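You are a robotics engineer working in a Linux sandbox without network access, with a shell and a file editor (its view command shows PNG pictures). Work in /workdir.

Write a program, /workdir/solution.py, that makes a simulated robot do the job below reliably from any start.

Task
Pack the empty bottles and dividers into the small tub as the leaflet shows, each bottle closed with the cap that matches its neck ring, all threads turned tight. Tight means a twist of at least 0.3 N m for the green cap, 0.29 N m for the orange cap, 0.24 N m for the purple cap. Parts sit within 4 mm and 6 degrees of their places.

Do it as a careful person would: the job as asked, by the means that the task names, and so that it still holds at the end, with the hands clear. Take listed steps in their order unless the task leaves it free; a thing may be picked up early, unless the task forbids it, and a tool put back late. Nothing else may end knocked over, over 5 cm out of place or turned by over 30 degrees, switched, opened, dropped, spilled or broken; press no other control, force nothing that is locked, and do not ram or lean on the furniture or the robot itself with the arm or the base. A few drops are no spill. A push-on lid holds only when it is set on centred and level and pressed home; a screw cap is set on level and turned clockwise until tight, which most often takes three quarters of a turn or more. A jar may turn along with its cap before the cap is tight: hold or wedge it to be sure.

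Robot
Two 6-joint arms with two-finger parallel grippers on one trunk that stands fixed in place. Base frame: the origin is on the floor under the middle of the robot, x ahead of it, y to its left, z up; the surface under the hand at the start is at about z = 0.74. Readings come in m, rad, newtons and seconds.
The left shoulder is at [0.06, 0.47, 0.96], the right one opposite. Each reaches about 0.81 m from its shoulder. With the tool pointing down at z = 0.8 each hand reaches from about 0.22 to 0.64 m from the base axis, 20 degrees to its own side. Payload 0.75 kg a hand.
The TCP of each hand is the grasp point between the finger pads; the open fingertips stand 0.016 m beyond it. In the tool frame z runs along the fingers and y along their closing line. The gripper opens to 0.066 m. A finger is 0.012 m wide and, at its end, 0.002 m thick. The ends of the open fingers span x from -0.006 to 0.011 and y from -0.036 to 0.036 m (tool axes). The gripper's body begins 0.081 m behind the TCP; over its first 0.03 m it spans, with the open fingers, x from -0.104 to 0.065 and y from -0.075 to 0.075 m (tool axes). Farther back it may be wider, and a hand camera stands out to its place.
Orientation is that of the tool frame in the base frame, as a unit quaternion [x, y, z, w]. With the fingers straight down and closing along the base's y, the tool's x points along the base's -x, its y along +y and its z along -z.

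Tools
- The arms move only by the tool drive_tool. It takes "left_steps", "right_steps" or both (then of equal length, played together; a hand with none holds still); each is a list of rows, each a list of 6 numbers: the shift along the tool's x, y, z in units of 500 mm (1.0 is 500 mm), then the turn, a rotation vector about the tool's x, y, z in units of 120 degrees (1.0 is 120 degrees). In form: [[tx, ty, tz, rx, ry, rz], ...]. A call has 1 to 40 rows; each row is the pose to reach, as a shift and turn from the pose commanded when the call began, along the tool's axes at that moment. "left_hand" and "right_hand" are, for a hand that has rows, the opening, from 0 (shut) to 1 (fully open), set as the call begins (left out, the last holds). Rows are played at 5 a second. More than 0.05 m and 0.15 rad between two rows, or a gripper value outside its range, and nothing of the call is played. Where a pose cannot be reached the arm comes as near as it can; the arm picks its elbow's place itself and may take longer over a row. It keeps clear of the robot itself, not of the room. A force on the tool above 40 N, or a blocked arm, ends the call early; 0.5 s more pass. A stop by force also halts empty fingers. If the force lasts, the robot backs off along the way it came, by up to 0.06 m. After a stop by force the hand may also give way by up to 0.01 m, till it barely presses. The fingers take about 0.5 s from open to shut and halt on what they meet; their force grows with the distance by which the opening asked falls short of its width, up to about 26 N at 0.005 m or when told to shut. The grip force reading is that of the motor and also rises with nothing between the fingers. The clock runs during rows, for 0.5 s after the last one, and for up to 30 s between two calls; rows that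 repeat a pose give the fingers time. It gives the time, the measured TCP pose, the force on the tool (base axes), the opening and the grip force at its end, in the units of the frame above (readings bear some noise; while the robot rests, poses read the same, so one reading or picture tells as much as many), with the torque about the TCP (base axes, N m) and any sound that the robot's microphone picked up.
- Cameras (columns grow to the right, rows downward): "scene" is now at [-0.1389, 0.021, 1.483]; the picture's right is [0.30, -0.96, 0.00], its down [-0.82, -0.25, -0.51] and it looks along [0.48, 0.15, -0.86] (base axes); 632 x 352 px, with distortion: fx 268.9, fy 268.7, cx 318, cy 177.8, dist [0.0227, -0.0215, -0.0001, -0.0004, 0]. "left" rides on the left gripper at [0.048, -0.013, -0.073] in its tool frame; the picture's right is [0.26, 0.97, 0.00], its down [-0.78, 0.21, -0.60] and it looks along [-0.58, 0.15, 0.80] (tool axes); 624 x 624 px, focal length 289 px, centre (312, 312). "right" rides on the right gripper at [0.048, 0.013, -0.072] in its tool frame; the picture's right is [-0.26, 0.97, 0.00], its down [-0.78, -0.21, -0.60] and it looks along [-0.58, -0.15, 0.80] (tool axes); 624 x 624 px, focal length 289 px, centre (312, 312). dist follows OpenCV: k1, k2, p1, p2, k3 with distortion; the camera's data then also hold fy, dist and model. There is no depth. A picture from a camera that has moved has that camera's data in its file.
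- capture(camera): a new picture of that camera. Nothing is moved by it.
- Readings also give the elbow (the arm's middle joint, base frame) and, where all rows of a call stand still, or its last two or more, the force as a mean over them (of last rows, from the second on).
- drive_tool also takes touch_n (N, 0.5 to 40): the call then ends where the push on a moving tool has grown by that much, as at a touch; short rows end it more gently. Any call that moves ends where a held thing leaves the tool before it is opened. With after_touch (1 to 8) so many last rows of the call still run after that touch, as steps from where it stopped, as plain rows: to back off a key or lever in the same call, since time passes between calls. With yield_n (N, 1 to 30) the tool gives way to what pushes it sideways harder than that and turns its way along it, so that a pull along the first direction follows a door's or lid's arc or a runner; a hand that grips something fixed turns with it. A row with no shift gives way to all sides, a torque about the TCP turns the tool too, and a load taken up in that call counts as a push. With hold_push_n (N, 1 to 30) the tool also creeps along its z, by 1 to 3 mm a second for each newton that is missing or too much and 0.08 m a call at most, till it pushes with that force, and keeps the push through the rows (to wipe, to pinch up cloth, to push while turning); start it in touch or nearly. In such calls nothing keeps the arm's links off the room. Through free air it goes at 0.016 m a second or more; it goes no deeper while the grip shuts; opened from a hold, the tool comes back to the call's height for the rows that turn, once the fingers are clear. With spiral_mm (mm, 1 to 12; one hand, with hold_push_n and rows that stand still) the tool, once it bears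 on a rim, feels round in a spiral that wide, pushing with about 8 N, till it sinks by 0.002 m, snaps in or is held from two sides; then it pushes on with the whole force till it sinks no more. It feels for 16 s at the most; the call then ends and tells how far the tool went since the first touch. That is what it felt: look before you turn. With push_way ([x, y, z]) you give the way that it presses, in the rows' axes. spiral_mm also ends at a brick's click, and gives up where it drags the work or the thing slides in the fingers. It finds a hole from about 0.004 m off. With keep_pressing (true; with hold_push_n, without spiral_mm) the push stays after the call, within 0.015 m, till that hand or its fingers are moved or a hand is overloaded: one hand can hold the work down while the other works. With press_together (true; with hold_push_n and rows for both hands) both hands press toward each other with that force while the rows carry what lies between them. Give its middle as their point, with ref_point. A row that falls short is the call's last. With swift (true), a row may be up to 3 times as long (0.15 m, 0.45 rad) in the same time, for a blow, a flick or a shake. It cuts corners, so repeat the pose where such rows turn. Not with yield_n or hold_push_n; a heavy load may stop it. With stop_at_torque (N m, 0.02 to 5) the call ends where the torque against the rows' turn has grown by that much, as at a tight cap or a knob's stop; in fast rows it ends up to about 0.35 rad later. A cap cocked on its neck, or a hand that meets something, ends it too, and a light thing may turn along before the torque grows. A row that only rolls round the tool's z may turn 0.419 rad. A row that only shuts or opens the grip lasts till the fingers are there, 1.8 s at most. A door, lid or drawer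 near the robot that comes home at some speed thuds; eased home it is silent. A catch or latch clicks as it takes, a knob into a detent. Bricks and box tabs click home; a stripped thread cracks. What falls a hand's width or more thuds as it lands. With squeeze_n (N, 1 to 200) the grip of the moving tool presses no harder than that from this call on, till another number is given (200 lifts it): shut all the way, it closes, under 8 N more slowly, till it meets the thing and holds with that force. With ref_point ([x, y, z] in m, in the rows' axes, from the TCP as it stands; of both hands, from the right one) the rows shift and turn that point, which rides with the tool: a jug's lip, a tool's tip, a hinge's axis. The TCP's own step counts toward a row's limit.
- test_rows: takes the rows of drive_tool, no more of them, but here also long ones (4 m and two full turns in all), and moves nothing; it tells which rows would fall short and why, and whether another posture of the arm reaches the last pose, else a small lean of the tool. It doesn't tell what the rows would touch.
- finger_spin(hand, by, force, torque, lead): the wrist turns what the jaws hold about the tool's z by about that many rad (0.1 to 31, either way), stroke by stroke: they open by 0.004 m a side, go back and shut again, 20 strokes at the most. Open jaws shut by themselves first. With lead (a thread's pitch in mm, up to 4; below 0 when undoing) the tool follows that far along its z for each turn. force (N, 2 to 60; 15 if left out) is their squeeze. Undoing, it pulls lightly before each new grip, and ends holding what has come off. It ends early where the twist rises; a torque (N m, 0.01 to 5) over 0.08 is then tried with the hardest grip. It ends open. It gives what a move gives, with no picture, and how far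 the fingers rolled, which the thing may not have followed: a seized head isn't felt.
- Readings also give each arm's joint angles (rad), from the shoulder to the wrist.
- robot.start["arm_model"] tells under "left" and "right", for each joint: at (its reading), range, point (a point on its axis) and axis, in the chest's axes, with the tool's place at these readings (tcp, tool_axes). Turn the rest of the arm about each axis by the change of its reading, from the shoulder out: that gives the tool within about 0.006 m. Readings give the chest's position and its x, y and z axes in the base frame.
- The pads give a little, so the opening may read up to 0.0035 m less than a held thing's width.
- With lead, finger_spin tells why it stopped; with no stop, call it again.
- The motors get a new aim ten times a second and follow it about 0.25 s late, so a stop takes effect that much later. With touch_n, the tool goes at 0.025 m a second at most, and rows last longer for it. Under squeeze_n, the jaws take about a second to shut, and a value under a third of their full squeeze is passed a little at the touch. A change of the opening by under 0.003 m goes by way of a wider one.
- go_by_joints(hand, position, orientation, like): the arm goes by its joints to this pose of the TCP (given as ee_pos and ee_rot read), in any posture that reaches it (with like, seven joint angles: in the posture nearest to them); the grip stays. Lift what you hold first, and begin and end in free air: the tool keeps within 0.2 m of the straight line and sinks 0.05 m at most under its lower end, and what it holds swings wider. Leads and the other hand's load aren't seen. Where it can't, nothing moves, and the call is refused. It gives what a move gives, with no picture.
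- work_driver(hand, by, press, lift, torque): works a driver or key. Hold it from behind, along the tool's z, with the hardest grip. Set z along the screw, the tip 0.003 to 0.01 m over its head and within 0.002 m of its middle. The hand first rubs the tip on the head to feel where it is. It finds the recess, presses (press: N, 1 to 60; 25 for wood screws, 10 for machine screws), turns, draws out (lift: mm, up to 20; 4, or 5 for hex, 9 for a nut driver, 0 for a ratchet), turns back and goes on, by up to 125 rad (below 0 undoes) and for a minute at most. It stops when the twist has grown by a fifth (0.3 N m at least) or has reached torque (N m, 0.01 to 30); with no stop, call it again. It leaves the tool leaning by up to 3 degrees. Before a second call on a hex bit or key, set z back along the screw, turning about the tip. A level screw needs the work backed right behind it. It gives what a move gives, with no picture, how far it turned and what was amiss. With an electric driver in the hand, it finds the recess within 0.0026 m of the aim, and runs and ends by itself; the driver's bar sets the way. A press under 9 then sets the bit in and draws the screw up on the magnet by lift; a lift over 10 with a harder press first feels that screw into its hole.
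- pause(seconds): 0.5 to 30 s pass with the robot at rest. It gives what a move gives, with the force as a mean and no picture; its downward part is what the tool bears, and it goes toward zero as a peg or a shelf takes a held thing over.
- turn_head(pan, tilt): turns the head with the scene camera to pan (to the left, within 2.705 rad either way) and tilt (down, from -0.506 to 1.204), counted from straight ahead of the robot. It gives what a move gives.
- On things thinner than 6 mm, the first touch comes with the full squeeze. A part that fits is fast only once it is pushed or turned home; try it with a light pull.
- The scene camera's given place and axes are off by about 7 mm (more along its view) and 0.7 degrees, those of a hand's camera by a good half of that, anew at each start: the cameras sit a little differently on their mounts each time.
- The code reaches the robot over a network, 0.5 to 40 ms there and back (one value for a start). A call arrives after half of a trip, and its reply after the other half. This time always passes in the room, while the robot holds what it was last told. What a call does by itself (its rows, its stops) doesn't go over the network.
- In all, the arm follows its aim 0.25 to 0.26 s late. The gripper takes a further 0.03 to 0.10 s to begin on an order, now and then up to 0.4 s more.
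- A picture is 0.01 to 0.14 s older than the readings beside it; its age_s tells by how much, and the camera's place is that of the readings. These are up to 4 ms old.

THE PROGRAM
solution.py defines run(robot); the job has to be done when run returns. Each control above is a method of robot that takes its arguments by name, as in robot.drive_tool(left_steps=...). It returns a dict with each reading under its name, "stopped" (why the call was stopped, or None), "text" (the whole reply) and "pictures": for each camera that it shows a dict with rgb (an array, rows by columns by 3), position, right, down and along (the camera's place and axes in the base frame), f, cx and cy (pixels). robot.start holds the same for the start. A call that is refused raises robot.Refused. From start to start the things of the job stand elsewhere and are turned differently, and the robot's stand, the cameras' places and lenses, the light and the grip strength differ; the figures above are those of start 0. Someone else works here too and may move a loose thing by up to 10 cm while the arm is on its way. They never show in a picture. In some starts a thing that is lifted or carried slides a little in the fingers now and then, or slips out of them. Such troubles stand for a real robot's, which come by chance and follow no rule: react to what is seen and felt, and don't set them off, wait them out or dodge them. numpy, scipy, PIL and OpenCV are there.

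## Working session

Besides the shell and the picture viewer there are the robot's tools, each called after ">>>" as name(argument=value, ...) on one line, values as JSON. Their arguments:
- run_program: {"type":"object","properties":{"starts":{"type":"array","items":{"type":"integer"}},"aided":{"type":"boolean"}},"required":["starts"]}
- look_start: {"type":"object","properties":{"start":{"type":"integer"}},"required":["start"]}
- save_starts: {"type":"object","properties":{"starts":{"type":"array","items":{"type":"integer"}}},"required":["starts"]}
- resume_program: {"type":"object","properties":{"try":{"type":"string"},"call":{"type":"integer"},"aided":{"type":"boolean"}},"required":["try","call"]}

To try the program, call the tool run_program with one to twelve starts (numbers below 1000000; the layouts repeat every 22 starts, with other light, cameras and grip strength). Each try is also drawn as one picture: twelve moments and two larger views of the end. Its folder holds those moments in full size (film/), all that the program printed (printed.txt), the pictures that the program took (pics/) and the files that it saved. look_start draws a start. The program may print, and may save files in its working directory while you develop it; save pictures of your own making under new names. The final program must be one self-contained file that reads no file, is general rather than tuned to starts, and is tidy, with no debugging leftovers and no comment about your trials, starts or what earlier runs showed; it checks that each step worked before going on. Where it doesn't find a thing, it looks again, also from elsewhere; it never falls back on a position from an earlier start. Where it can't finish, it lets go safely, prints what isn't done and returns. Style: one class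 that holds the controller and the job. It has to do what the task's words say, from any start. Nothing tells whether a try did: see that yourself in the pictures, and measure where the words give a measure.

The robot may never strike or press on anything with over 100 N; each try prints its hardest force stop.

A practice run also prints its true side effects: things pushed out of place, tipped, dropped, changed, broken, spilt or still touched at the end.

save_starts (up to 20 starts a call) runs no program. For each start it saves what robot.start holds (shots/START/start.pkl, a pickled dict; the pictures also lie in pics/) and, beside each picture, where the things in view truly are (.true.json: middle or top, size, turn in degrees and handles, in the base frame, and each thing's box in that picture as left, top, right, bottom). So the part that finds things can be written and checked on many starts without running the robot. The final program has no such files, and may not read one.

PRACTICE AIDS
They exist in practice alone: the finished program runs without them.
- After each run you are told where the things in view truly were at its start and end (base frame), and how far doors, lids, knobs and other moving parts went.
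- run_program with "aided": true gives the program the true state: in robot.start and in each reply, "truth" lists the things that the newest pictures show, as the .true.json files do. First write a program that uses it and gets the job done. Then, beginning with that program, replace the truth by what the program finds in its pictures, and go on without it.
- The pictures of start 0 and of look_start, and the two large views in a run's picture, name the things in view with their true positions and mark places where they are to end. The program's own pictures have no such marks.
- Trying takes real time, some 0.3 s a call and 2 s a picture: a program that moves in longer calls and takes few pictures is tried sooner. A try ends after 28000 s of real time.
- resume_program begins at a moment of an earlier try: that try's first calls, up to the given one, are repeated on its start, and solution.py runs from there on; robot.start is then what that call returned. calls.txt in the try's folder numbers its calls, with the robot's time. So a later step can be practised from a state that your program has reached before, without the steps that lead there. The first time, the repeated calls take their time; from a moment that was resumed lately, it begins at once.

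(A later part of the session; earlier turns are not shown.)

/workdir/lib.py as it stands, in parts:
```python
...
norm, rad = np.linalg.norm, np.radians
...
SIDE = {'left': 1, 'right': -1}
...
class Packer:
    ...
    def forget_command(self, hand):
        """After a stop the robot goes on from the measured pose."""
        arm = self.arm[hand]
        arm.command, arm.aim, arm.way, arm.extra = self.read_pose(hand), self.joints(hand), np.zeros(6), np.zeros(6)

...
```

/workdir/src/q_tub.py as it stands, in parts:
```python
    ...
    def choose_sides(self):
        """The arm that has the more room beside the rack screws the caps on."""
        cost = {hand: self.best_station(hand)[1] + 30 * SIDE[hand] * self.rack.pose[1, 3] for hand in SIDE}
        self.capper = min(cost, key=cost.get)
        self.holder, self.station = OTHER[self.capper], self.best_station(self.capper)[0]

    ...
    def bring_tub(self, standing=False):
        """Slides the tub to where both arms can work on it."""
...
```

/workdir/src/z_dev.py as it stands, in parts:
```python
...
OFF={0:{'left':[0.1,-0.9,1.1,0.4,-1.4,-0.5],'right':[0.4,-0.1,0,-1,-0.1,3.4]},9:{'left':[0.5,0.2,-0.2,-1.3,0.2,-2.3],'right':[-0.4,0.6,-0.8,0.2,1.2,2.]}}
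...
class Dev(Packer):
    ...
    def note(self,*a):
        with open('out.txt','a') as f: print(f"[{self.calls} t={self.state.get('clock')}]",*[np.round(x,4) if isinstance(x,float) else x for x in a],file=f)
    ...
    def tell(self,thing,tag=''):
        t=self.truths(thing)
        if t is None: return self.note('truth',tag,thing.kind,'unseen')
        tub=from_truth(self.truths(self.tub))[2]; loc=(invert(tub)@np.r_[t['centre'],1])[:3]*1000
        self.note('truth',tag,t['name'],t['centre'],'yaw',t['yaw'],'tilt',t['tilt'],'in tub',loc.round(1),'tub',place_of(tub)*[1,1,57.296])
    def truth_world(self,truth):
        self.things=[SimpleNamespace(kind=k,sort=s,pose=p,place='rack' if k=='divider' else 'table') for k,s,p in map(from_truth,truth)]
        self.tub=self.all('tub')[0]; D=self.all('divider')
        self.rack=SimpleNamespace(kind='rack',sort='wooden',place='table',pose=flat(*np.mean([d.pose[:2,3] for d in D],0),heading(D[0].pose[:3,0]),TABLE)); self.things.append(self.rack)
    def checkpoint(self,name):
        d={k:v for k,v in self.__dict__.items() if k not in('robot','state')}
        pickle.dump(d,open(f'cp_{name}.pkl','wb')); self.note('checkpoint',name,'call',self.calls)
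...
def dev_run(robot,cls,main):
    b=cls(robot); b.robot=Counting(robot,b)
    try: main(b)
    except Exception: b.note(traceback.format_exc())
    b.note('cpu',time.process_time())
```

```bash
cd /workdir && cat src/p_handling.py src/q_tub.py src/z_dev.py build.py plan_test.py
```

```text
    # ---- Picking up and setting down ----

    def plan_carry(self, hands, thing, grasps, grasp_cost, opening, targets, target_cost, rise, landing=()):
        """The best way to take the thing and set it on one of the targets, or None.

        Grasps (sorts x variants) are tool poses in the thing's frame; the variants of a sort hold it alike.
        """
        solids, bare, plans = self.solids(thing), self.solids(thing, *landing), []
        for hand, (variants, cost) in itertools.product(hands, zip(grasps, grasp_cost)):
            poses = thing.pose @ variants
            paths = np.stack([poses @ shift(z=-0.06), poses @ shift(z=-0.025), poses, shift(z=rise[0]) @ poses], 1)
            pick = self.choose(hand, paths, cost, opening, solids, margin=0.0, comfort=0.012)
            if pick is None or plans and pick.cost > min(plan.cost for plan in plans):
                continue
            put = self.choose(hand, above(targets @ variants[0], rise[1], rise[1] / 2, 0), target_cost, opening, bare,
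                              margin=0.0, comfort=0.012, like=pick.joints[-1])
            if put is not None:
                plans.append(SimpleNamespace(hand=hand, grasp=variants[pick.index], pick=pick, put=put, opening=opening,
                                             target=targets[put.index], rise=rise, cost=pick.cost + put.cost))
        return min(plans, key=lambda plan: plan.cost, default=None)

    def take(self, thing, plan, width):
        """Grips the thing as planned and lifts it; False where it has moved or the fingers miss it."""
        hand, before = plan.hand, thing.pose
        self.park(OTHER[hand])
        self.travel(hand, plan.pick.joints[0], plan.opening)
        if not self.look_at(thing, hand) or norm(untwist(invert(before) @ thing.pose) * [1, 1, 1, 0.1, 0.1, 0.1]) > 0.015:
            return False
        goal = thing.pose @ plan.grasp
        self.glide(hand, goal @ shift(z=-0.028))
        self.settle(hand, 0.0015)
        self.glide(hand, goal, step=0.012)
        self.settle(hand, 0.0015, tries=2)
        got = self.grip(hand, 0)
        self.note('take', thing.kind, thing.sort, 'width', got, 'miss', self.miss(hand) * 1000)  #dev
        if not width[0] < got < width[1]:
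            self.let_go(hand, plan.opening)
            return False
        self.note_held(hand, thing, plan.grasp)
        self.glide(hand, shift(z=plan.rise[0]) @ self.pose(hand), step=0.015)
        return self.holds(hand)

    def note_held(self, hand, thing, grasp):
        """Notes the thing's pose in the tool; the pads have centred it and squared it up."""
        error = untwist(invert(self.pose(hand)) @ thing.pose @ grasp) * [1, 0, 1, 0, 1, 0]
        self.set_held(hand, thing, twist(error) @ invert(grasp))
        thing.place, self.arm[hand].held_width = 'hand', self.width(hand)

    def set_held(self, hand, thing, pose):
        arm = self.arm[hand]
        arm.held, arm.hold, arm.load = thing, pose, placed_balls(thing, pose)

    def holds(self, hand):
        """Whether the fingers still have their thing between them."""
        arm = self.arm[hand]
        if self.width(hand) < 0.6 * arm.held_width - 0.0002:
            self.note('lost', arm.held.kind, self.width(hand), arm.held_width)  #dev
            arm.held.place, arm.held, arm.load = 'lost', None, None
        return arm.held is not None

    def let_go(self, hand, opening, place='table'):
        """Opens the fingers and draws them back."""
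        arm = self.arm[hand]
        if arm.held:
            arm.held.pose, arm.held.place = self.pose(hand) @ arm.hold, place
        arm.held = arm.load = None
        self.grip(hand, opening)
        pose = self.pose(hand)
        self.glide(hand, shift(z=0.02) @ pose @ shift(z=-0.045))

    def bring_over(self, hand, plan, target):
        """Carries the held thing to its height over the target."""
        arm = self.arm[hand]
        hover = shift(z=plan.rise[1]) @ target @ invert(arm.hold)
        self.travel(hand, nearest_joints(hand, hover, plan.put.joints[0]))
        return self.holds(hand)

    def lower(self, hand, goal, heights, focus=(0, 0, 0), limit=0.0045):
        """Comes down on the goal by way of these heights over it; returns the height at which it is held up, or None."""
        for height in heights:
            self.glide(hand, shift(z=height) @ goal, step=0.008)
            miss = self.miss(hand, shift(z=height) @ goal, focus)
            self.note('lower', height, miss * 1000)  #dev
            if miss[2] < -limit:
                return height - miss[2]
        return None

    # ---- Making room ----

    @staticmethod
    def body_grasps():
        along, pitch, roll = grid([-0.04, -0.005], rad([-45, -30, -15, 0, 15, 30, 45]), [0, np.pi])
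        grasps = shift(along) @ tool(0, pitch, roll) @ shift(z=-0.003)
        return grasps[:, None], (pitch / 0.5) ** 2 + 15 * abs(along) + 2 * (roll > 0)

    @staticmethod
    def neck_grasps():
        pitch = rad([20, 30, 40])
        return (shift(0.086) @ tool(np.pi, pitch))[:, None], (pitch - rad(30)) ** 2 * 20

    @staticmethod
    def cap_grasps(pitches):
        pitch, yaw = np.meshgrid(rad(pitches), rad(np.arange(0, 360, 15)), indexing='ij')
        return shift(z=0.004) @ tool(yaw, pitch) @ shift(-0.002 * np.sin(pitch), 0, -0.007), (rad(pitches) / 0.6) ** 2

    def owner(self, thing):
        """The hand on the thing's side of the rack."""
        return 'left' if thing.pose[1, 3] > self.rack.pose[1, 3] else 'right'

    def neck_strain(self, hand, poses):
        """How hard it is to take lying bottles by the neck."""
        return np.min([self.strain(hand, above(poses @ grasp[0], 0, 0.12))[1].min(0) + cost
                       for grasp, cost in zip(*self.neck_grasps())], 0)

    def free_spots(self, thing, hand, keep_out):
        """Free places on the hand's side of the table, and how unhandy each is."""
        bottle, side = thing.kind == 'bottle', SIDE[hand]
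        x, y, yaw = grid(np.arange(self.edge + 0.035, self.back - 0.03, 0.02), side * np.arange(0.08, 0.52, 0.015),
                         np.pi + rad([-40, -20, 0, 20, 40]) if bottle else [0])
        poses, balls = flat(x, y, yaw, TABLE + (BOTTLE_RADIUS if bottle else CAP_HEIGHT / 2)), balls_of(thing)
        points = carry(poses, balls[:, :3])
        room = (gap(points, self.solids(thing)[1:] + keep_out) - balls[:, 3]).min(1)
        free = (room > 0.02) & (points[..., 0].min(1) > self.edge + 0.03) & (abs(points[..., 1]).max(1) < 0.51)
        poses, room, yaw = poses[free], room[free], yaw[free]
        cost = 60 * np.maximum(0.035 - room, 0) + 25 * abs(abs(poses[:, 1, 3]) - (0.5 if hand == self.capper else 0.3))
        if bottle:
            cost += self.neck_strain(hand, poses) + 3 * abs(yaw - np.pi)
        else:
            cost += 10 * abs(poses[:, 0, 3] - self.edge - 0.06)
        best = np.argsort(cost)[:400]
        return poses[best], cost[best]

    def put_aside(self, thing, hand, keep_out):
        """Lays a bottle or cap on a free spot, a bottle with its neck toward the robot."""
        for _ in range(4):
            if thing.place == 'lost':
                self.find_again(thing)
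            bottle, (targets, cost) = thing.kind == 'bottle', self.free_spots(thing, hand, keep_out)
            if not bottle:
                targets, cost = (targets[:60, None] @ turn(2, np.arange(4) * np.pi / 2)).reshape(-1, 4, 4), cost[:60].repeat(4)
            grasps = self.body_grasps() if bottle else self.cap_grasps([0, 20, 35, 50])
            plan = self.plan_carry([hand], thing, *grasps, 0.066 if bottle else 0.05, targets, cost, (0.09, 0.07))
            if plan is None:
                raise RuntimeError('the %s %s cannot be moved' % (thing.sort, thing.kind))
            self.note('aside', thing.kind, thing.sort, place_of(thing.pose), place_of(plan.target), plan.cost)  #dev
            if self.take(thing, plan, (0.045, 0.06) if bottle else (0.026, 0.034)) and self.bring_over(hand, plan, plan.target):
                self.glide(hand, shift(z=0.0005) @ plan.target @ invert(self.arm[hand].hold), step=0.012)
                self.let_go(hand, plan.opening)
                thing.pose = plan.target
                if self.look_at(thing, hand):
                    return
        raise RuntimeError('the %s %s could not be moved' % (thing.sort, thing.kind))
    # ---- Bringing the tub into reach ----

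    def station_cost(self, places, capper, standing):
        """How badly the tub serves at these places, with its +y side toward the holding arm.

        The capping arm has to come straight down on that row, the other one to reach it from the side.
        """
        poses, holder = flat(*places.T), OTHER[capper]
        row = carry(poses, np.array([[x, CELL[1], 0] for x in (-CELL[0], CELL[0])]))[..., :2]
        near, far = (norm(row - SHOULDER[hand][:2], axis=-1).max(1) for hand in (capper, holder))
        askew = wrap(heading(SHOULDER[holder][:2] - row.mean(1)) - places[:, 2] - np.pi / 2)
        rack = gap(poses[:, :3, 3] + (TABLE + 0.012) * Z, solids_of(self.rack))
        cost = ((np.maximum(near - 0.51, 0) / 0.01) ** 2 + (np.maximum(far - 0.69, 0) / 0.015) ** 2 + (askew / 0.12) ** 2
                + (np.maximum(0.15 - rack, 0) / 0.008) ** 2 + (np.maximum(self.edge + 0.13 - places[:, 0], 0) / 0.015) ** 2)
        for divider in self.all('divider', place='rack') if standing else []:
            cost += (np.maximum(0.03 - tub_room(places, placed_balls(divider, divider.pose)), 0) / 0.003) ** 2
        return cost

    def best_station(self, capper, standing=False):
        side = SIDE[capper]
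        places = np.stack(grid(np.arange(0.3, 0.55, 0.005), side * np.arange(0.05, 0.35, 0.005),
                               np.pi / 2 + side * rad(np.arange(40, 90, 3))), -1)
        cost = self.station_cost(places, capper, standing)
        return places[cost.argmin()], cost.min()

    def choose_sides(self):
        """The arm that has the more room beside the rack screws the caps on."""
        cost = {hand: self.best_station(hand)[1] + 30 * SIDE[hand] * self.rack.pose[1, 3] for hand in SIDE}
        self.capper = min(cost, key=cost.get)
        self.holder, self.station = OTHER[self.capper], self.best_station(self.capper)[0]

    def tub_way(self, goal):
        """Places (x, y, yaw) along which the tub can slide to the goal, around the rack and loose things."""
        start, step, turns = place_of(self.tub.pose), 0.015, 18
        axes = [start[0] + step * np.arange(-28, 20), start[1] + step * np.arange(-38, 39), start[2] + np.arange(turns) * np.pi / turns]
        axes[0] = axes[0][(axes[0] > min(self.edge + 0.07, start[0] - step)) & (axes[0] < max(0.7, start[0] + step))]
        axes[1] = axes[1][abs(axes[1]) < max(0.34, abs(start[1]) + step)]
        places = np.stack(np.meshgrid(*axes, indexing='ij'), -1)
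        fixed = [placed_balls(thing, thing.pose) for thing in [self.rack] + self.all('divider', place='rack')]
        fixed.append([[self.back + 1, start[1], 0, 1]])
        loose = [placed_balls(thing, thing.pose) for thing in self.all('bottle', place='table') + self.all('cap', place='table')]
        toll = 1 + (np.maximum(0.03 - tub_room(places, np.vstack(fixed)), 0) / 0.005) ** 2
        if loose:
            toll += 4 * np.clip(1 - tub_room(places, np.vstack(loose)) / 0.02, 0, 1)
        toll += 20 * np.maximum(places[..., 0] - 0.55, 0)
        index = np.arange(toll.size).reshape(toll.shape)
        tails, heads, lengths = [], [], []
        for move in list(itertools.product((-1, 0, 1), repeat=3))[:13]:
            inner = tuple(slice(max(d, 0), n + min(d, 0)) for d, n in zip(move[:2], toll.shape))
            tails.append(index[inner].ravel())
            heads.append(np.roll(index, move, (0, 1, 2))[inner].ravel())
            lengths.append(norm(move) * (toll.flat[tails[-1]] + toll.flat[heads[-1]]))
        graph = sparse.csr_matrix((np.concatenate(lengths), (np.concatenate(tails), np.concatenate(heads))), (toll.size,) * 2)
        first, last = (index.flat[(norm(places[..., :2] - end[:2], axis=-1) + abs(wrap(places[..., 2] - end[2], np.pi))).argmin()]
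                       for end in (start, goal))
        previous, nodes = csgraph.dijkstra(graph, False, last, return_predecessors=True)[1], [first]
        while nodes[-1] != last:
            nodes.append(previous[nodes[-1]])
        way = np.vstack([start, places.reshape(-1, 3)[nodes[1:-1]], goal])
        way[:, 2] = np.unwrap(way[:, 2], period=np.pi)
        for _ in range(3):
            way[1:-1] = (way[:-2] + 2 * way[1:-1] + way[2:]) / 4
        return way

    def wall_grasps(self):
        """Tool poses in the tub's frame that pinch a wall at its rim, and their cost."""
        grasps, cost = [], []
        for quarter in range(4):
            depth = WALL[1 - quarter % 2]
            along, pitch, roll = grid([-0.04, 0.04] if quarter % 2 else [-0.066, 0, 0.066],
                                      rad([-50, -35, -20, 0, 20, 35, 50]), [0, np.pi])
            grasps.append(turn(2, quarter * np.pi / 2) @ shift(along, depth, RIM - 0.009) @ tool(0, pitch, roll) @ shift(z=-0.007))
            cost.append((pitch / 0.5) ** 2 + 400 * (along ** 2 + depth ** 2))
        return np.vstack(grasps), np.concatenate(cost)

    def drag_tub(self, way):
        """Pinches the wall where that takes the tub farthest along the way, and slides it there."""
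        grasps, cost = self.wall_grasps()
        poses = flat(*way.T, TABLE) @ grasps[:, None]
        paths = np.concatenate([poses[:, :1] @ shift(z=-0.06), poses], 1)
        cargo = [thing for thing in self.things if thing.place == 'tub']
        solids, drag = self.solids(self.tub, *cargo), None
        balls = hand_balls(0.024)
        inside = (gap(carry(poses[:, 0], balls[:, :3]), [s for thing in cargo for s in solids_of(thing)]) - balls[:, 3]).min(1)
        for count in range(len(way), 1, -1):
            options = [self.choose(hand, paths[:, :count + 1], np.where(inside > 0.002, cost, np.inf), 0.024, solids) for hand in SIDE]
            drag = min(filter(None, options), key=lambda option: option.cost, default=None)
            if drag:
                break
        if drag is None:
            raise RuntimeError('the tub is out of reach')
        hand, before = drag.hand, self.tub.pose
        self.note('drag', hand, count, len(way), way[0], way[count - 1], drag.cost)  #dev
        self.park(OTHER[hand])
        self.travel(hand, drag.joints[0], 0.024)
        if not self.look_at(self.tub, hand) or norm((self.tub.pose - before)[:3] @ [0.1, 0, 0, 1]) > 0.012:
            return
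        goal = self.tub.pose @ grasps[drag.index]
        self.glide(hand, goal @ shift(z=-0.028))
        self.settle(hand, 0.002)
        self.glide(hand, goal, step=0.012)
        if self.grip(hand, 0) < 0.012:
            self.note('pinch', self.width(hand), self.miss(hand) * 1000)  #dev
            hold = invert(self.pose(hand)) @ self.tub.pose
            joints = np.vstack([np.linspace(a, b, 3)[1:] for a, b in zip(drag.joints[1:], drag.joints[2:])])
            self.follow(hand, joints)
            self.settle(hand, 0.003, tries=2)
            self.set_tub(flat(*place_of(self.pose(hand) @ hold), TABLE))
        self.let_go(hand, 0.024)
        self.look_at(self.tub, hand)

    def clear_way(self, way):
        """Lays aside what lies in the tub's way or at its station; tells whether anything did."""
        keep_out = [block(flat(*place, TABLE), [*TUB_HALF, 0.2]) for place in way]
        keep_out.append(block(shift(*self.station[:2], TABLE), [0, 0, 0.2], 0.125))
        moved = False
        for thing in sorted(self.all('bottle', place='table') + self.all('cap', place='table'),
                            key=lambda thing: (thing.kind != 'bottle', -abs(thing.pose[1, 3]))):
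            balls = placed_balls(thing, thing.pose)
            if (gap(balls[:, :3], keep_out[2:]) - balls[:, 3]).min() < 0.008:
                self.put_aside(thing, self.owner(thing), keep_out)
                moved = True
        return moved

    def bring_tub(self, standing=False):
        """Slides the tub to where both arms can work on it."""
        goal, least = self.best_station(self.capper, standing)
        for _ in range(10):
            place = place_of(self.tub.pose)
            if self.station_cost(np.array([place, place + [0, 0, np.pi]]), self.capper, standing).min() < least + 3:
                return
            way = self.tub_way(goal)
            if not self.clear_way(way):
                self.drag_tub(way)
        raise RuntimeError('the tub could not be brought into reach')
import pickle, time, os, traceback
np.set_printoptions(precision=4,suppress=True,linewidth=220)
OFF={0:{'left':[0.1,-0.9,1.1,0.4,-1.4,-0.5],'right':[0.4,-0.1,0,-1,-0.1,3.4]},9:{'left':[0.5,0.2,-0.2,-1.3,0.2,-2.3],'right':[-0.4,0.6,-0.8,0.2,1.2,2.]}}
COL={'lime':'green','peach':'orange','cherry':'purple'}
def from_truth(t):
    w=t['name'].split(); c=t['centre']; yaw=rad(t['yaw']); kind=w[-1]
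    if kind=='tub': return kind,'small',flat(c[0],c[1],yaw,c[2]-0.045)
    if kind=='bottle': return kind,COL[w[1]],flat(c[0],c[1],yaw-np.pi/2,c[2]+(0.001 if t['tilt']>80 else 0))@turn(1,rad(t['tilt']-90))
    return kind,w[0],flat(c[0],c[1],yaw,c[2]+(0.0005 if kind=='cap' else 0))
class Dev(Packer):
    calls=0; quiet=False
    def note(self,*a):
        with open('out.txt','a') as f: print(f"[{self.calls} t={self.state.get('clock')}]",*[np.round(x,4) if isinstance(x,float) else x for x in a],file=f)
    def trace(self,hand,tag=''):
        s=self.state; extra=[l for l in s['text'].split('\n') if not l.startswith(('left_','right_','chest','head','clock')) and 'joints allow' not in l]
        if s['stopped'] or extra: self.note('!!',hand,s['stopped'],*extra)
        with open('trace.txt','a') as f: print(self.calls,s['clock'],hand[0],tag,self.pose(hand)[:3,3],(self.miss(hand)*1000).round(1),'F',s[hand+'_force'],'T',s[hand+'_ft_torque'],'w',self.width(hand),file=f)
    def truths(self,thing):
        T=[t for t in self.state.get('truth') or [] if from_truth(t)[:2]==(thing.kind,thing.sort)]
        p=(self.pose(h)@self.arm[h].hold if (h:=next((h for h in SIDE if self.arm[h].held is thing),None)) else thing.pose)[:3,3]
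        return min(T,key=lambda t:norm(from_truth(t)[2][:3,3]-p),default=None)
    def tell(self,thing,tag=''):
        t=self.truths(thing)
        if t is None: return self.note('truth',tag,thing.kind,'unseen')
        tub=from_truth(self.truths(self.tub))[2]; loc=(invert(tub)@np.r_[t['centre'],1])[:3]*1000
        self.note('truth',tag,t['name'],t['centre'],'yaw',t['yaw'],'tilt',t['tilt'],'in tub',loc.round(1),'tub',place_of(tub)*[1,1,57.296])
    def truth_world(self,truth):
        self.things=[SimpleNamespace(kind=k,sort=s,pose=p,place='rack' if k=='divider' else 'table') for k,s,p in map(from_truth,truth)]
        self.tub=self.all('tub')[0]; D=self.all('divider')
        self.rack=SimpleNamespace(kind='rack',sort='wooden',place='table',pose=flat(*np.mean([d.pose[:2,3] for d in D],0),heading(D[0].pose[:3,0]),TABLE)); self.things.append(self.rack)
    def checkpoint(self,name):
        d={k:v for k,v in self.__dict__.items() if k not in('robot','state')}
        pickle.dump(d,open(f'cp_{name}.pkl','wb')); self.note('checkpoint',name,'call',self.calls)
    def restore(self,path):
        st=self.state; self.__dict__.update(pickle.load(open(path,'rb'))); self.state=st
class Truthful(Dev):
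    def look_at(self,thing,hand):
        p=from_truth(self.truths(thing))[2]
        if thing.kind=='cap': p=shift(*p[:3,3]-thing.pose[:3,3])@thing.pose
        if thing.kind=='tub' and p[:3,0]@thing.pose[:3,0]<0: p=p@turn(2,np.pi)
        if thing.kind=='tub': self.set_tub(p)
        else: thing.pose=p
        return True
    def find_again(self,thing): self.look_at(thing,None); thing.place='table'
class Counting:
    def __init__(s,robot,owner): s.r=robot; s.o=owner; s.Refused=robot.Refused; s.start=robot.start
    def __getattr__(s,k):
        f=getattr(s.r,k)
        def g(**a):
            r=f(**a); s.o.calls+=1; return r
        return g
def dev_run(robot,cls,main):
    b=cls(robot); b.robot=Counting(robot,b)
    try: main(b)
    except Exception: b.note(traceback.format_exc())
    b.note('cpu',time.process_time())
import sys,glob,re
# usage: build.py final | build.py dev [tail.py]
parts=sorted(glob.glob('/workdir/src/[a-y]_*.py')); mode=sys.argv[1]
txt=''
for p in parts:
    s=open(p).read().rstrip('\n')+'\n'
    txt+=('\n' if s.startswith('    ') else '\n\n' if txt else '')+s
if mode=='final':
    txt=''.join(l for l in txt.splitlines(True) if not l.rstrip().endswith('#dev'))
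    txt=txt.replace('Refused as why:','Refused:')
    txt+='\n\n'+open('/workdir/src/z_run.py').read()
else:
    txt+='\n\n'+open('/workdir/src/z_dev.py').read()
    open('/workdir/lib.py','w').write(txt)
    if len(sys.argv)>2: txt+='\n\n'+open(sys.argv[2]).read()
if mode=='final' or len(sys.argv)>2: open('/workdir/solution.py','w').write(txt)
import sys; from lib import *
from tr import truth
import lay
class Refused(Exception): pass
class Fake:
    """kinematic stand-in: rows are reached exactly"""
    Refused=Refused
    def __init__(s,start):
        r=pickle.load(open(f'/workdir/shots/{start}/start.pkl','rb')); s.start={k:v for k,v in r.items() if k!='pictures'}; s.start['text']=''; s.st=dict(s.start); s.cmd={}
        s.q={h:np.delete(r[h+'_joint angles'],2) for h in SIDE}; s.cmd={h:forward(h,s.q[h]) for h in SIDE}; s.owner=None
    def put(s,h):
        a=s.owner.arm[h]; q=a.aim if np.abs(a.aim-s.q[h]).max()<9 else s.q[h]; T=forward(h,q); s.q[h]=q
        s.st=dict(s.st); s.st[h+'_joint angles']=list(np.insert(q,2,0)); s.st[h+'_ee_pos']=list(T[:3,3]); s.st[h+'_ee_rot']=list(Rotation.from_matrix(T[:3,:3]).as_quat()); return s.st
    def go_by_joints(s,hand,**k): s.st['clock']+=2; return s.put(hand)
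    def drive_tool(s,**k):
        h='left' if 'left_steps' in k else 'right'; s.st['clock']+=0.5+0.2*len(k[h+'_steps'])
        if h+'_hand' in k: s.st[h+'_gripper_width']=max(k[h+'_hand']*0.066,s.owner.expect if k[h+'_hand']==0 else 0)
        return s.put(h)
class Offline(Dev):
    expect=0.002
    def look_at(self,thing,hand): return True
    def trace(self,*a): pass
    def tell(self,*a): pass
    def checkpoint(self,*a): pass
    def note(self,*a):
        if a[0] not in('lower','take','pinch'): self.log.append(' '.join(str(np.round(x,3) if isinstance(x,(float,np.ndarray)) else x) for x in a))
    def take(self,thing,plan,width):
        self.expect=np.mean(width); r=super().take(thing,plan,width); self.expect=0.002; return r
EDGE={0:.245,3:.27,4:.25,6:.25,8:.255,12:.24,14:.31,15:.21,17:.255,18:.305,19:.235,21:.22}
def make(s,cls=None):
    f=Fake(s); b=(cls or Offline)(f); f.owner=b; b.robot=Counting(f,b); b.log=[]; b.truth_world(truth(s))
    b.edge=EDGE.get(s,b.all('divider',sort='long')[0].pose[0,3]-0.14); b.back=b.edge+0.48
    return b
def picture(b,tag):
    im=np.full((395,624,3),255,np.uint8); px=lay.px
    cv2.line(im,px((b.edge,1)),px((b.edge,-1)),(0,0,0)); cv2.line(im,px((b.back,1)),px((b.back,-1)),(0,0,0))
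    for t in b.things:
        col={'green':(0,160,0),'orange':(0,120,255),'purple':(160,0,160)}.get(t.sort,(255,0,0))
        if t.kind=='tub': cv2.polylines(im,[np.array([px(p) for p in carry(t.pose,np.array([[1,1,0],[1,-1,0],[-1,-1,0],[-1,1,0]])*[*TUB_HALF,0])])],True,(0,0,0))
        else:
            for x,y,z,r in placed_balls(t,t.pose): cv2.circle(im,px((x,y)),int(r*416),col)
    cv2.putText(im,tag,(5,20),0,0.6,(0,0,0)); return im[60:360]
if __name__=='__main__':
    I=[]
    for s in eval(sys.argv[1]):
        b=make(s); t=time.time(); err=''
        try: exec(sys.argv[2])
        except RuntimeError as e: err=str(e)
        print(s,b.capper,b.station,'calls',b.calls,'t',round(b.state['clock']),'cpu',round(time.time()-t),err)
        if len(sys.argv)>3: print('   '+'\n   '.join(b.log))
        I.append(picture(b,f'{s} {err}'))
    while len(I)%3: I.append(I[0]*0)
    cv2.imwrite('v/a.png',np.vstack([np.hstack(I[i:i+3]) for i in range(0,len(I),3)]))
```

```bash
cd /workdir && cat tr.py lay.py mont.py crop.py
```

```text
import json
def truth(s):
    th={}
    for c in ['scene','left','right']:
        for t in json.load(open(f'/workdir/shots/{s}/pics/000_{c}.true.json'))['things']:
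            th[(t['name'],tuple(t['centre']))]=t
    return list(th.values())
from tr import truth
import numpy as np,cv2
S=520
def px(p): return (int((0.75-p[1])*S*0.8),int((1.0-p[0])*S*0.8))
def draw(th,tag=''):
    im=np.full((int(S*0.8*0.95),int(S*0.8*1.5),3),255,np.uint8)
    for s in(1,-1):
        for r in(0.544,0.71,0.772): cv2.circle(im,px((0.06,0.47*s)),int(r*S*0.8),(210,210,210),1)
    for t in th:
        n=t['name']; c=np.array(t.get('centre',t.get('top'))); sz=t.get('size'); a=np.radians(t.get('yaw',t.get('turn',0)))
        col=(0,160,0) if 'lime' in n or 'green' in n else (0,120,255) if 'peach' in n or 'orange' in n else (160,0,160) if 'cherry' in n or 'purple' in n else (255,0,0) if 'divider' in n else (0,0,0)
        if 'cap' in n: cv2.circle(im,px(c),6,col,-1); continue
        if sz is None: continue
        if 'bottle' in n: sz=[0.056,0.188]; d=np.array([np.sin(a),-np.cos(a)]); cv2.circle(im,px(c[:2]+d*0.085),4,col,-1)
        R=np.array([[np.cos(a),-np.sin(a)],[np.sin(a),np.cos(a)]])
        P=[px(c[:2]+R@(np.array(k)*sz[:2]/2)) for k in((1,1),(1,-1),(-1,-1),(-1,1))]
        cv2.polylines(im,[np.array(P)],True,col,1)
    cv2.putText(im,tag,(5,20),0,0.6,(0,0,0)); return im
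if __name__=='__main__':
    I=[draw(truth(s),str(s)) for s in range(24)]
    cv2.imwrite('v/a.png',np.vstack([np.hstack(I[r*3:r*3+3]) for r in range(4)])); cv2.imwrite('v/b.png',np.vstack([np.hstack(I[r*3:r*3+3]) for r in range(4,8)]))
import sys,glob
from PIL import Image, ImageEnhance, ImageDraw
def mont(fs,out='v/a.png',cols=3,sz=624,br=1.4):
    W=Image.new('RGB',(sz*cols,sz*((len(fs)+cols-1)//cols)))
    for i,f in enumerate(fs):
        im=Image.open(f).convert('RGB')
        if 'scene' not in f: im=im.rotate(180)
        im=ImageEnhance.Brightness(im).enhance(br)
        im=im.resize((sz,int(sz*im.size[1]/im.size[0])),Image.LANCZOS)
        ImageDraw.Draw(im).text((5,5),f.split('/')[-1],fill=(255,255,0))
        W.paste(im,(sz*(i%cols),sz*(i//cols)))
    W.save(out)
if __name__=='__main__':
    fs=sorted(glob.glob(sys.argv[1]))
    if len(sys.argv)>2: fs=eval('fs[%s]'%sys.argv[2])
    mont(fs,cols=int(sys.argv[3]) if len(sys.argv)>3 else 3,sz=int(sys.argv[4]) if len(sys.argv)>4 else 624)
import sys,cv2,numpy as np
def crop(f,x,y,w,h,z=4,rot=True,grid=True,br=1.3):
    im=cv2.imread(f) if isinstance(f,str) else f
    if rot: im=im[::-1,::-1]
    c=cv2.resize(im[y:y+h,x:x+w],None,fx=z,fy=z,interpolation=cv2.INTER_CUBIC); c=cv2.convertScaleAbs(c,alpha=br)
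    if grid:
        for k in range((x+19)//20*20,x+w,20): cv2.line(c,((k-x)*z,0),((k-x)*z,6),(0,255,255)); cv2.putText(c,str(k),((k-x)*z+2,16),0,0.35,(0,255,255))
        for k in range((y+19)//20*20,y+h,20): cv2.line(c,(0,(k-y)*z),(6,(k-y)*z),(0,255,255)); cv2.putText(c,str(k),(8,(k-y)*z+4),0,0.35,(0,255,255))
    return c
```

View /workdir/start0/pics/000_scene.png

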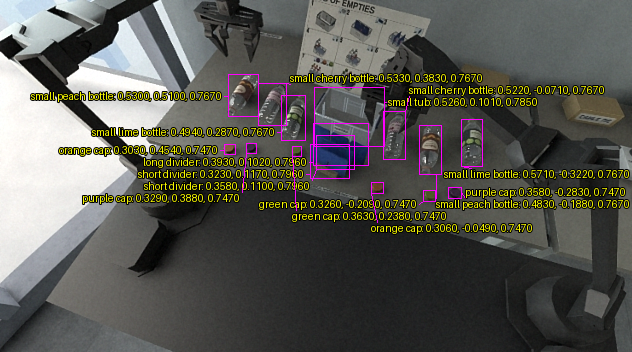

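```bash
cd /workdir && python3 build.py dev && OMP_NUM_THREADS=1 python3 plan_test.py 'range(12)' 'b.choose_sides(); b.bring_tub(True)'
```

```text
0 right [ 0.375  -0.175   0.4538] calls 62 t 119 cpu 4 
1 right [ 0.415  -0.185   0.5061] calls 12 t 24 cpu 1 the purple bottle cannot be moved
2 right [ 0.385  -0.175   0.4538] calls 55 t 104 cpu 3 
3 left [0.39   0.18   2.6878] calls 61 t 117 cpu 3 
4 left [0.38   0.175  2.6878] calls 60 t 119 cpu 4 
5 right [ 0.41   -0.195   0.5061] calls 59 t 120 cpu 3 
6 left [0.38   0.175  2.6878] calls 82 t 169 cpu 4 
7 left [0.37   0.18   2.6878] calls 51 t 104 cpu 3 
8 left [0.385  0.175  2.6878] calls 59 t 119 cpu 3 
9 right [ 0.37   -0.165   0.4538] calls 38 t 77 cpu 3 
10 right [ 0.37   -0.165   0.4538] calls 43 t 85 cpu 3 
11 right [ 0.385  -0.18    0.4538] calls 53 t 107 cpu 3 
```

View /workdir/v/a.png

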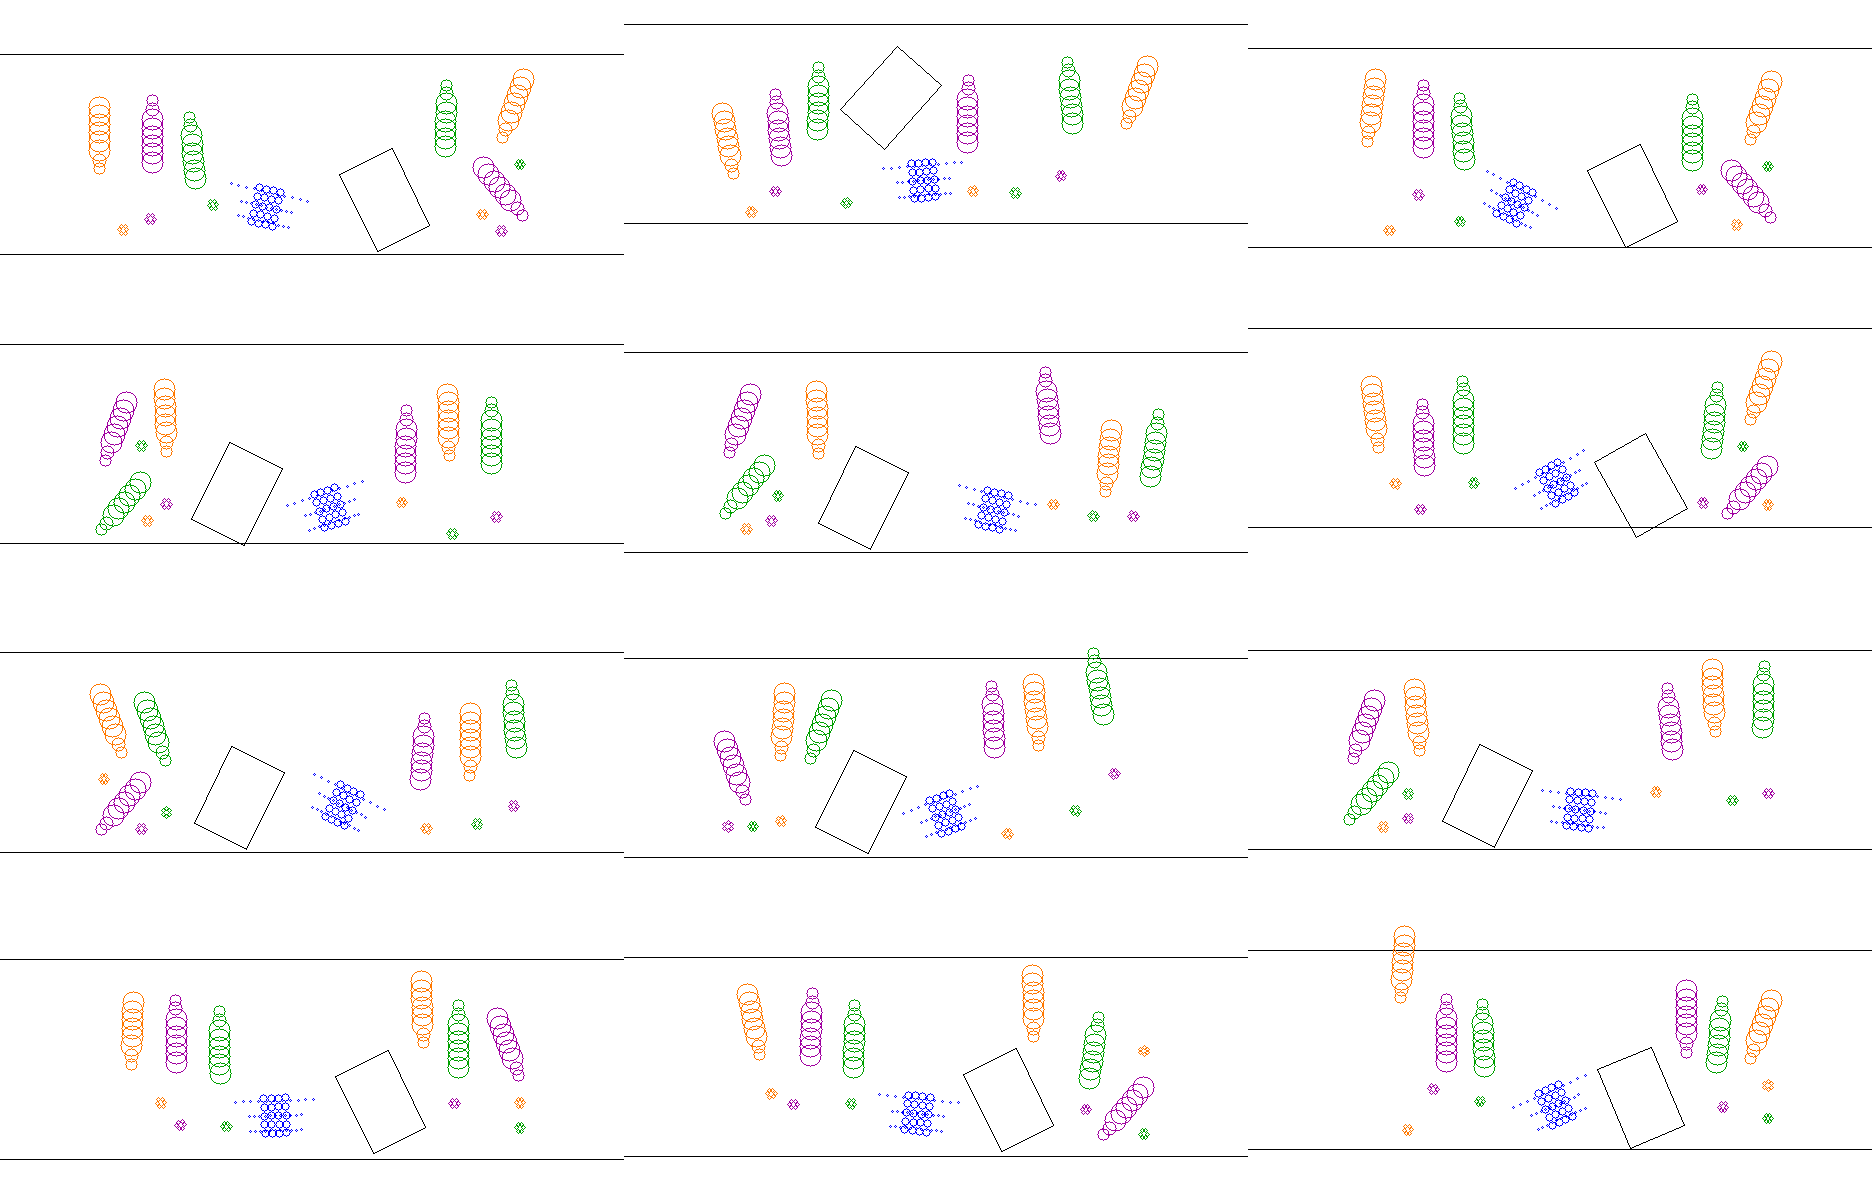

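```bash
cd /workdir && mkdir -p t && cat > t/x1.py <<'EOF'
def which_start():
    return int(os.getcwd().rstrip('/').split('start')[-1].split('_')[0])
def main(b):
    s=which_start()
    for h in SIDE:
        b.arm[h].offset=rad(np.array(OFF[s][h])); b.forget_command(h)
    b.truth_world(b.state['truth']); b.edge={0:.245,9:.24}[s]; b.back=b.edge+0.48
    b.note(len(b.things))
    b.choose_sides(); b.note(b.capper,b.station)
    b.bring_tub(True)
    for t in b.things:
        if t.kind!='rack': b.tell(t)
    b.checkpoint('tub')
def run(robot): dev_run(robot,Truthful,main)
EOF
python3 build.py dev t/x1.py; ls runs | tail -5; ls runs/014*
```

```text
012_start0
013_start0
014_start0
014_start5
014_start9
runs/014_start0:
calls.pkl
calls.txt
film
film.png
lag.pkl
log.pkl
out.txt
pics
printed.txt
solution.py

runs/014_start5:
calls.pkl
calls.txt
film
film.png
lag.pkl
log.pkl
out.txt
pics
printed.txt
solution.py

runs/014_start9:
calls.pkl
calls.txt
film
film.png
lag.pkl
log.pkl
out.txt
pics
printed.txt
solution.py
```

>>> run_program(starts=[0,9], aided=true)

```text
start 0: the program ran to its end; ended at 155 s after 85 calls; force stops 0; side effects: none; picture: runs/015_start0/film.png
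truly, at the start (base frame, m): small tub middle [0.526, 0.101, 0.785], turned 82.0 degrees; long divider middle [0.393, 0.102, 0.796], turned -103.0 degrees; short divider middle [0.323, 0.117, 0.796], turned -103.0 degrees; short divider middle [0.358, 0.11, 0.796], turned -103.0 degrees; small lime bottle middle [0.494, 0.287, 0.767], turned 95.0 degrees; small lime bottle middle [0.571, -0.322, 0.767], turned 89.0 degrees; small peach bottle middle [0.483, -0.188, 0.767], turned -92.0 degrees; small peach bottle middle [0.53, 0.51, 0.767], turned -90.0 degrees; small cherry bottle middle [0.533, 0.383, 0.767], turned 90.0 degrees; small cherry bottle middle [0.522, -0.071, 0.767], turned 90.0 degrees; green cap middle [0.326, -0.209, 0.747], turned -88.0 degrees; green cap middle [0.363, 0.238, 0.747], turned -87.0 degrees; orange cap middle [0.303, 0.454, 0.747], turned -90.0 degrees; orange cap middle [0.306, -0.049, 0.747], turned -93.0 degrees; purple cap middle [0.358, -0.283, 0.747], turned -91.0 degrees; purple cap middle [0.329, 0.388, 0.747], turned -91.0 degrees
truly, at the end (base frame, m): small tub middle [0.374, -0.169, 0.785], turned 27.0 degrees; long divider middle [0.393, 0.102, 0.796], turned -103.0 degrees; short divider middle [0.323, 0.117, 0.796], turned -103.0 degrees; short divider middle [0.358, 0.11, 0.796], turned -103.0 degrees; small lime bottle middle [0.494, 0.287, 0.767], turned 95.0 degrees; small lime bottle middle [0.571, -0.322, 0.767], turned 89.0 degrees; small peach bottle middle [0.601, -0.482, 0.767], turned -110.0 degrees; small peach bottle middle [0.53, 0.51, 0.767], turned -90.0 degrees; small cherry bottle middle [0.533, 0.383, 0.767], turned 90.0 degrees; small cherry bottle middle [0.406, -0.446, 0.767], turned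 -50.0 degrees; green cap middle [0.303, -0.446, 0.747], turned 0.0 degrees; green cap middle [0.363, 0.238, 0.747], turned -87.0 degrees; orange cap middle [0.303, 0.454, 0.747], turned -90.0 degrees; orange cap middle [0.304, -0.375, 0.747], turned 0.0 degrees; purple cap middle [0.466, -0.49, 0.747], turned -91.0 degrees; purple cap middle [0.329, 0.388, 0.747], turned -91.0 degrees

start 9: the program ran to its end; ended at 98 s after 53 calls; force stops 0; side effects: none; picture: runs/015_start9/film.png
truly, at the start (base frame, m): small tub middle [0.574, 0.025, 0.785], turned 9.0 degrees; long divider middle [0.373, 0.09, 0.796], turned -88.0 degrees; short divider middle [0.301, 0.087, 0.796], turned -88.0 degrees; short divider middle [0.337, 0.088, 0.796], turned -88.0 degrees; small lime bottle middle [0.507, 0.222, 0.767], turned 91.0 degrees; small lime bottle middle [0.521, -0.353, 0.767], turned 90.0 degrees; small peach bottle middle [0.592, -0.265, 0.767], turned -88.0 degrees; small peach bottle middle [0.541, 0.432, 0.767], turned -92.0 degrees; small cherry bottle middle [0.534, 0.326, 0.767], turned 91.0 degrees; small cherry bottle middle [0.557, -0.119, 0.767], turned 97.0 degrees; green cap middle [0.304, -0.26, 0.747], turned -92.0 degrees; green cap middle [0.311, 0.206, 0.747], turned -86.0 degrees; orange cap middle [0.368, 0.363, 0.747], turned -86.0 degrees; orange cap middle [0.295, -0.118, 0.747], turned -95.0 degrees; purple cap middle [0.366, -0.343, 0.747], turned -90.0 degrees; purple cap middle [0.314, 0.316, 0.747], turned -84.0 degrees
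truly, at the end (base frame, m): small tub middle [0.373, -0.162, 0.785], turned 26.0 degrees; long divider middle [0.373, 0.09, 0.796], turned -88.0 degrees; short divider middle [0.301, 0.087, 0.796], turned -88.0 degrees; short divider middle [0.337, 0.088, 0.796], turned -88.0 degrees; small lime bottle middle [0.507, 0.222, 0.767], turned 91.0 degrees; small lime bottle middle [0.521, -0.353, 0.767], turned 90.0 degrees; small peach bottle middle [0.592, -0.265, 0.767], turned -88.0 degrees; small peach bottle middle [0.541, 0.432, 0.767], turned -92.0 degrees; small cherry bottle middle [0.534, 0.326, 0.767], turned 91.0 degrees; small cherry bottle middle [0.522, -0.462, 0.767], turned -69.0 degrees; green cap middle [0.32, -0.488, 0.747], turned -90.0 degrees; green cap middle [0.311, 0.206, 0.747], turned -86.0 degrees; orange cap middle [0.368, 0.363, 0.747], turned -86.0 degrees; orange cap middle [0.376, -0.492, 0.747], turned -87.0 degrees; purple cap middle [0.366, -0.343, 0.747], turned -90.0 degrees; purple cap middle [0.314, 0.316, 0.747], turned -84.0 degrees
```

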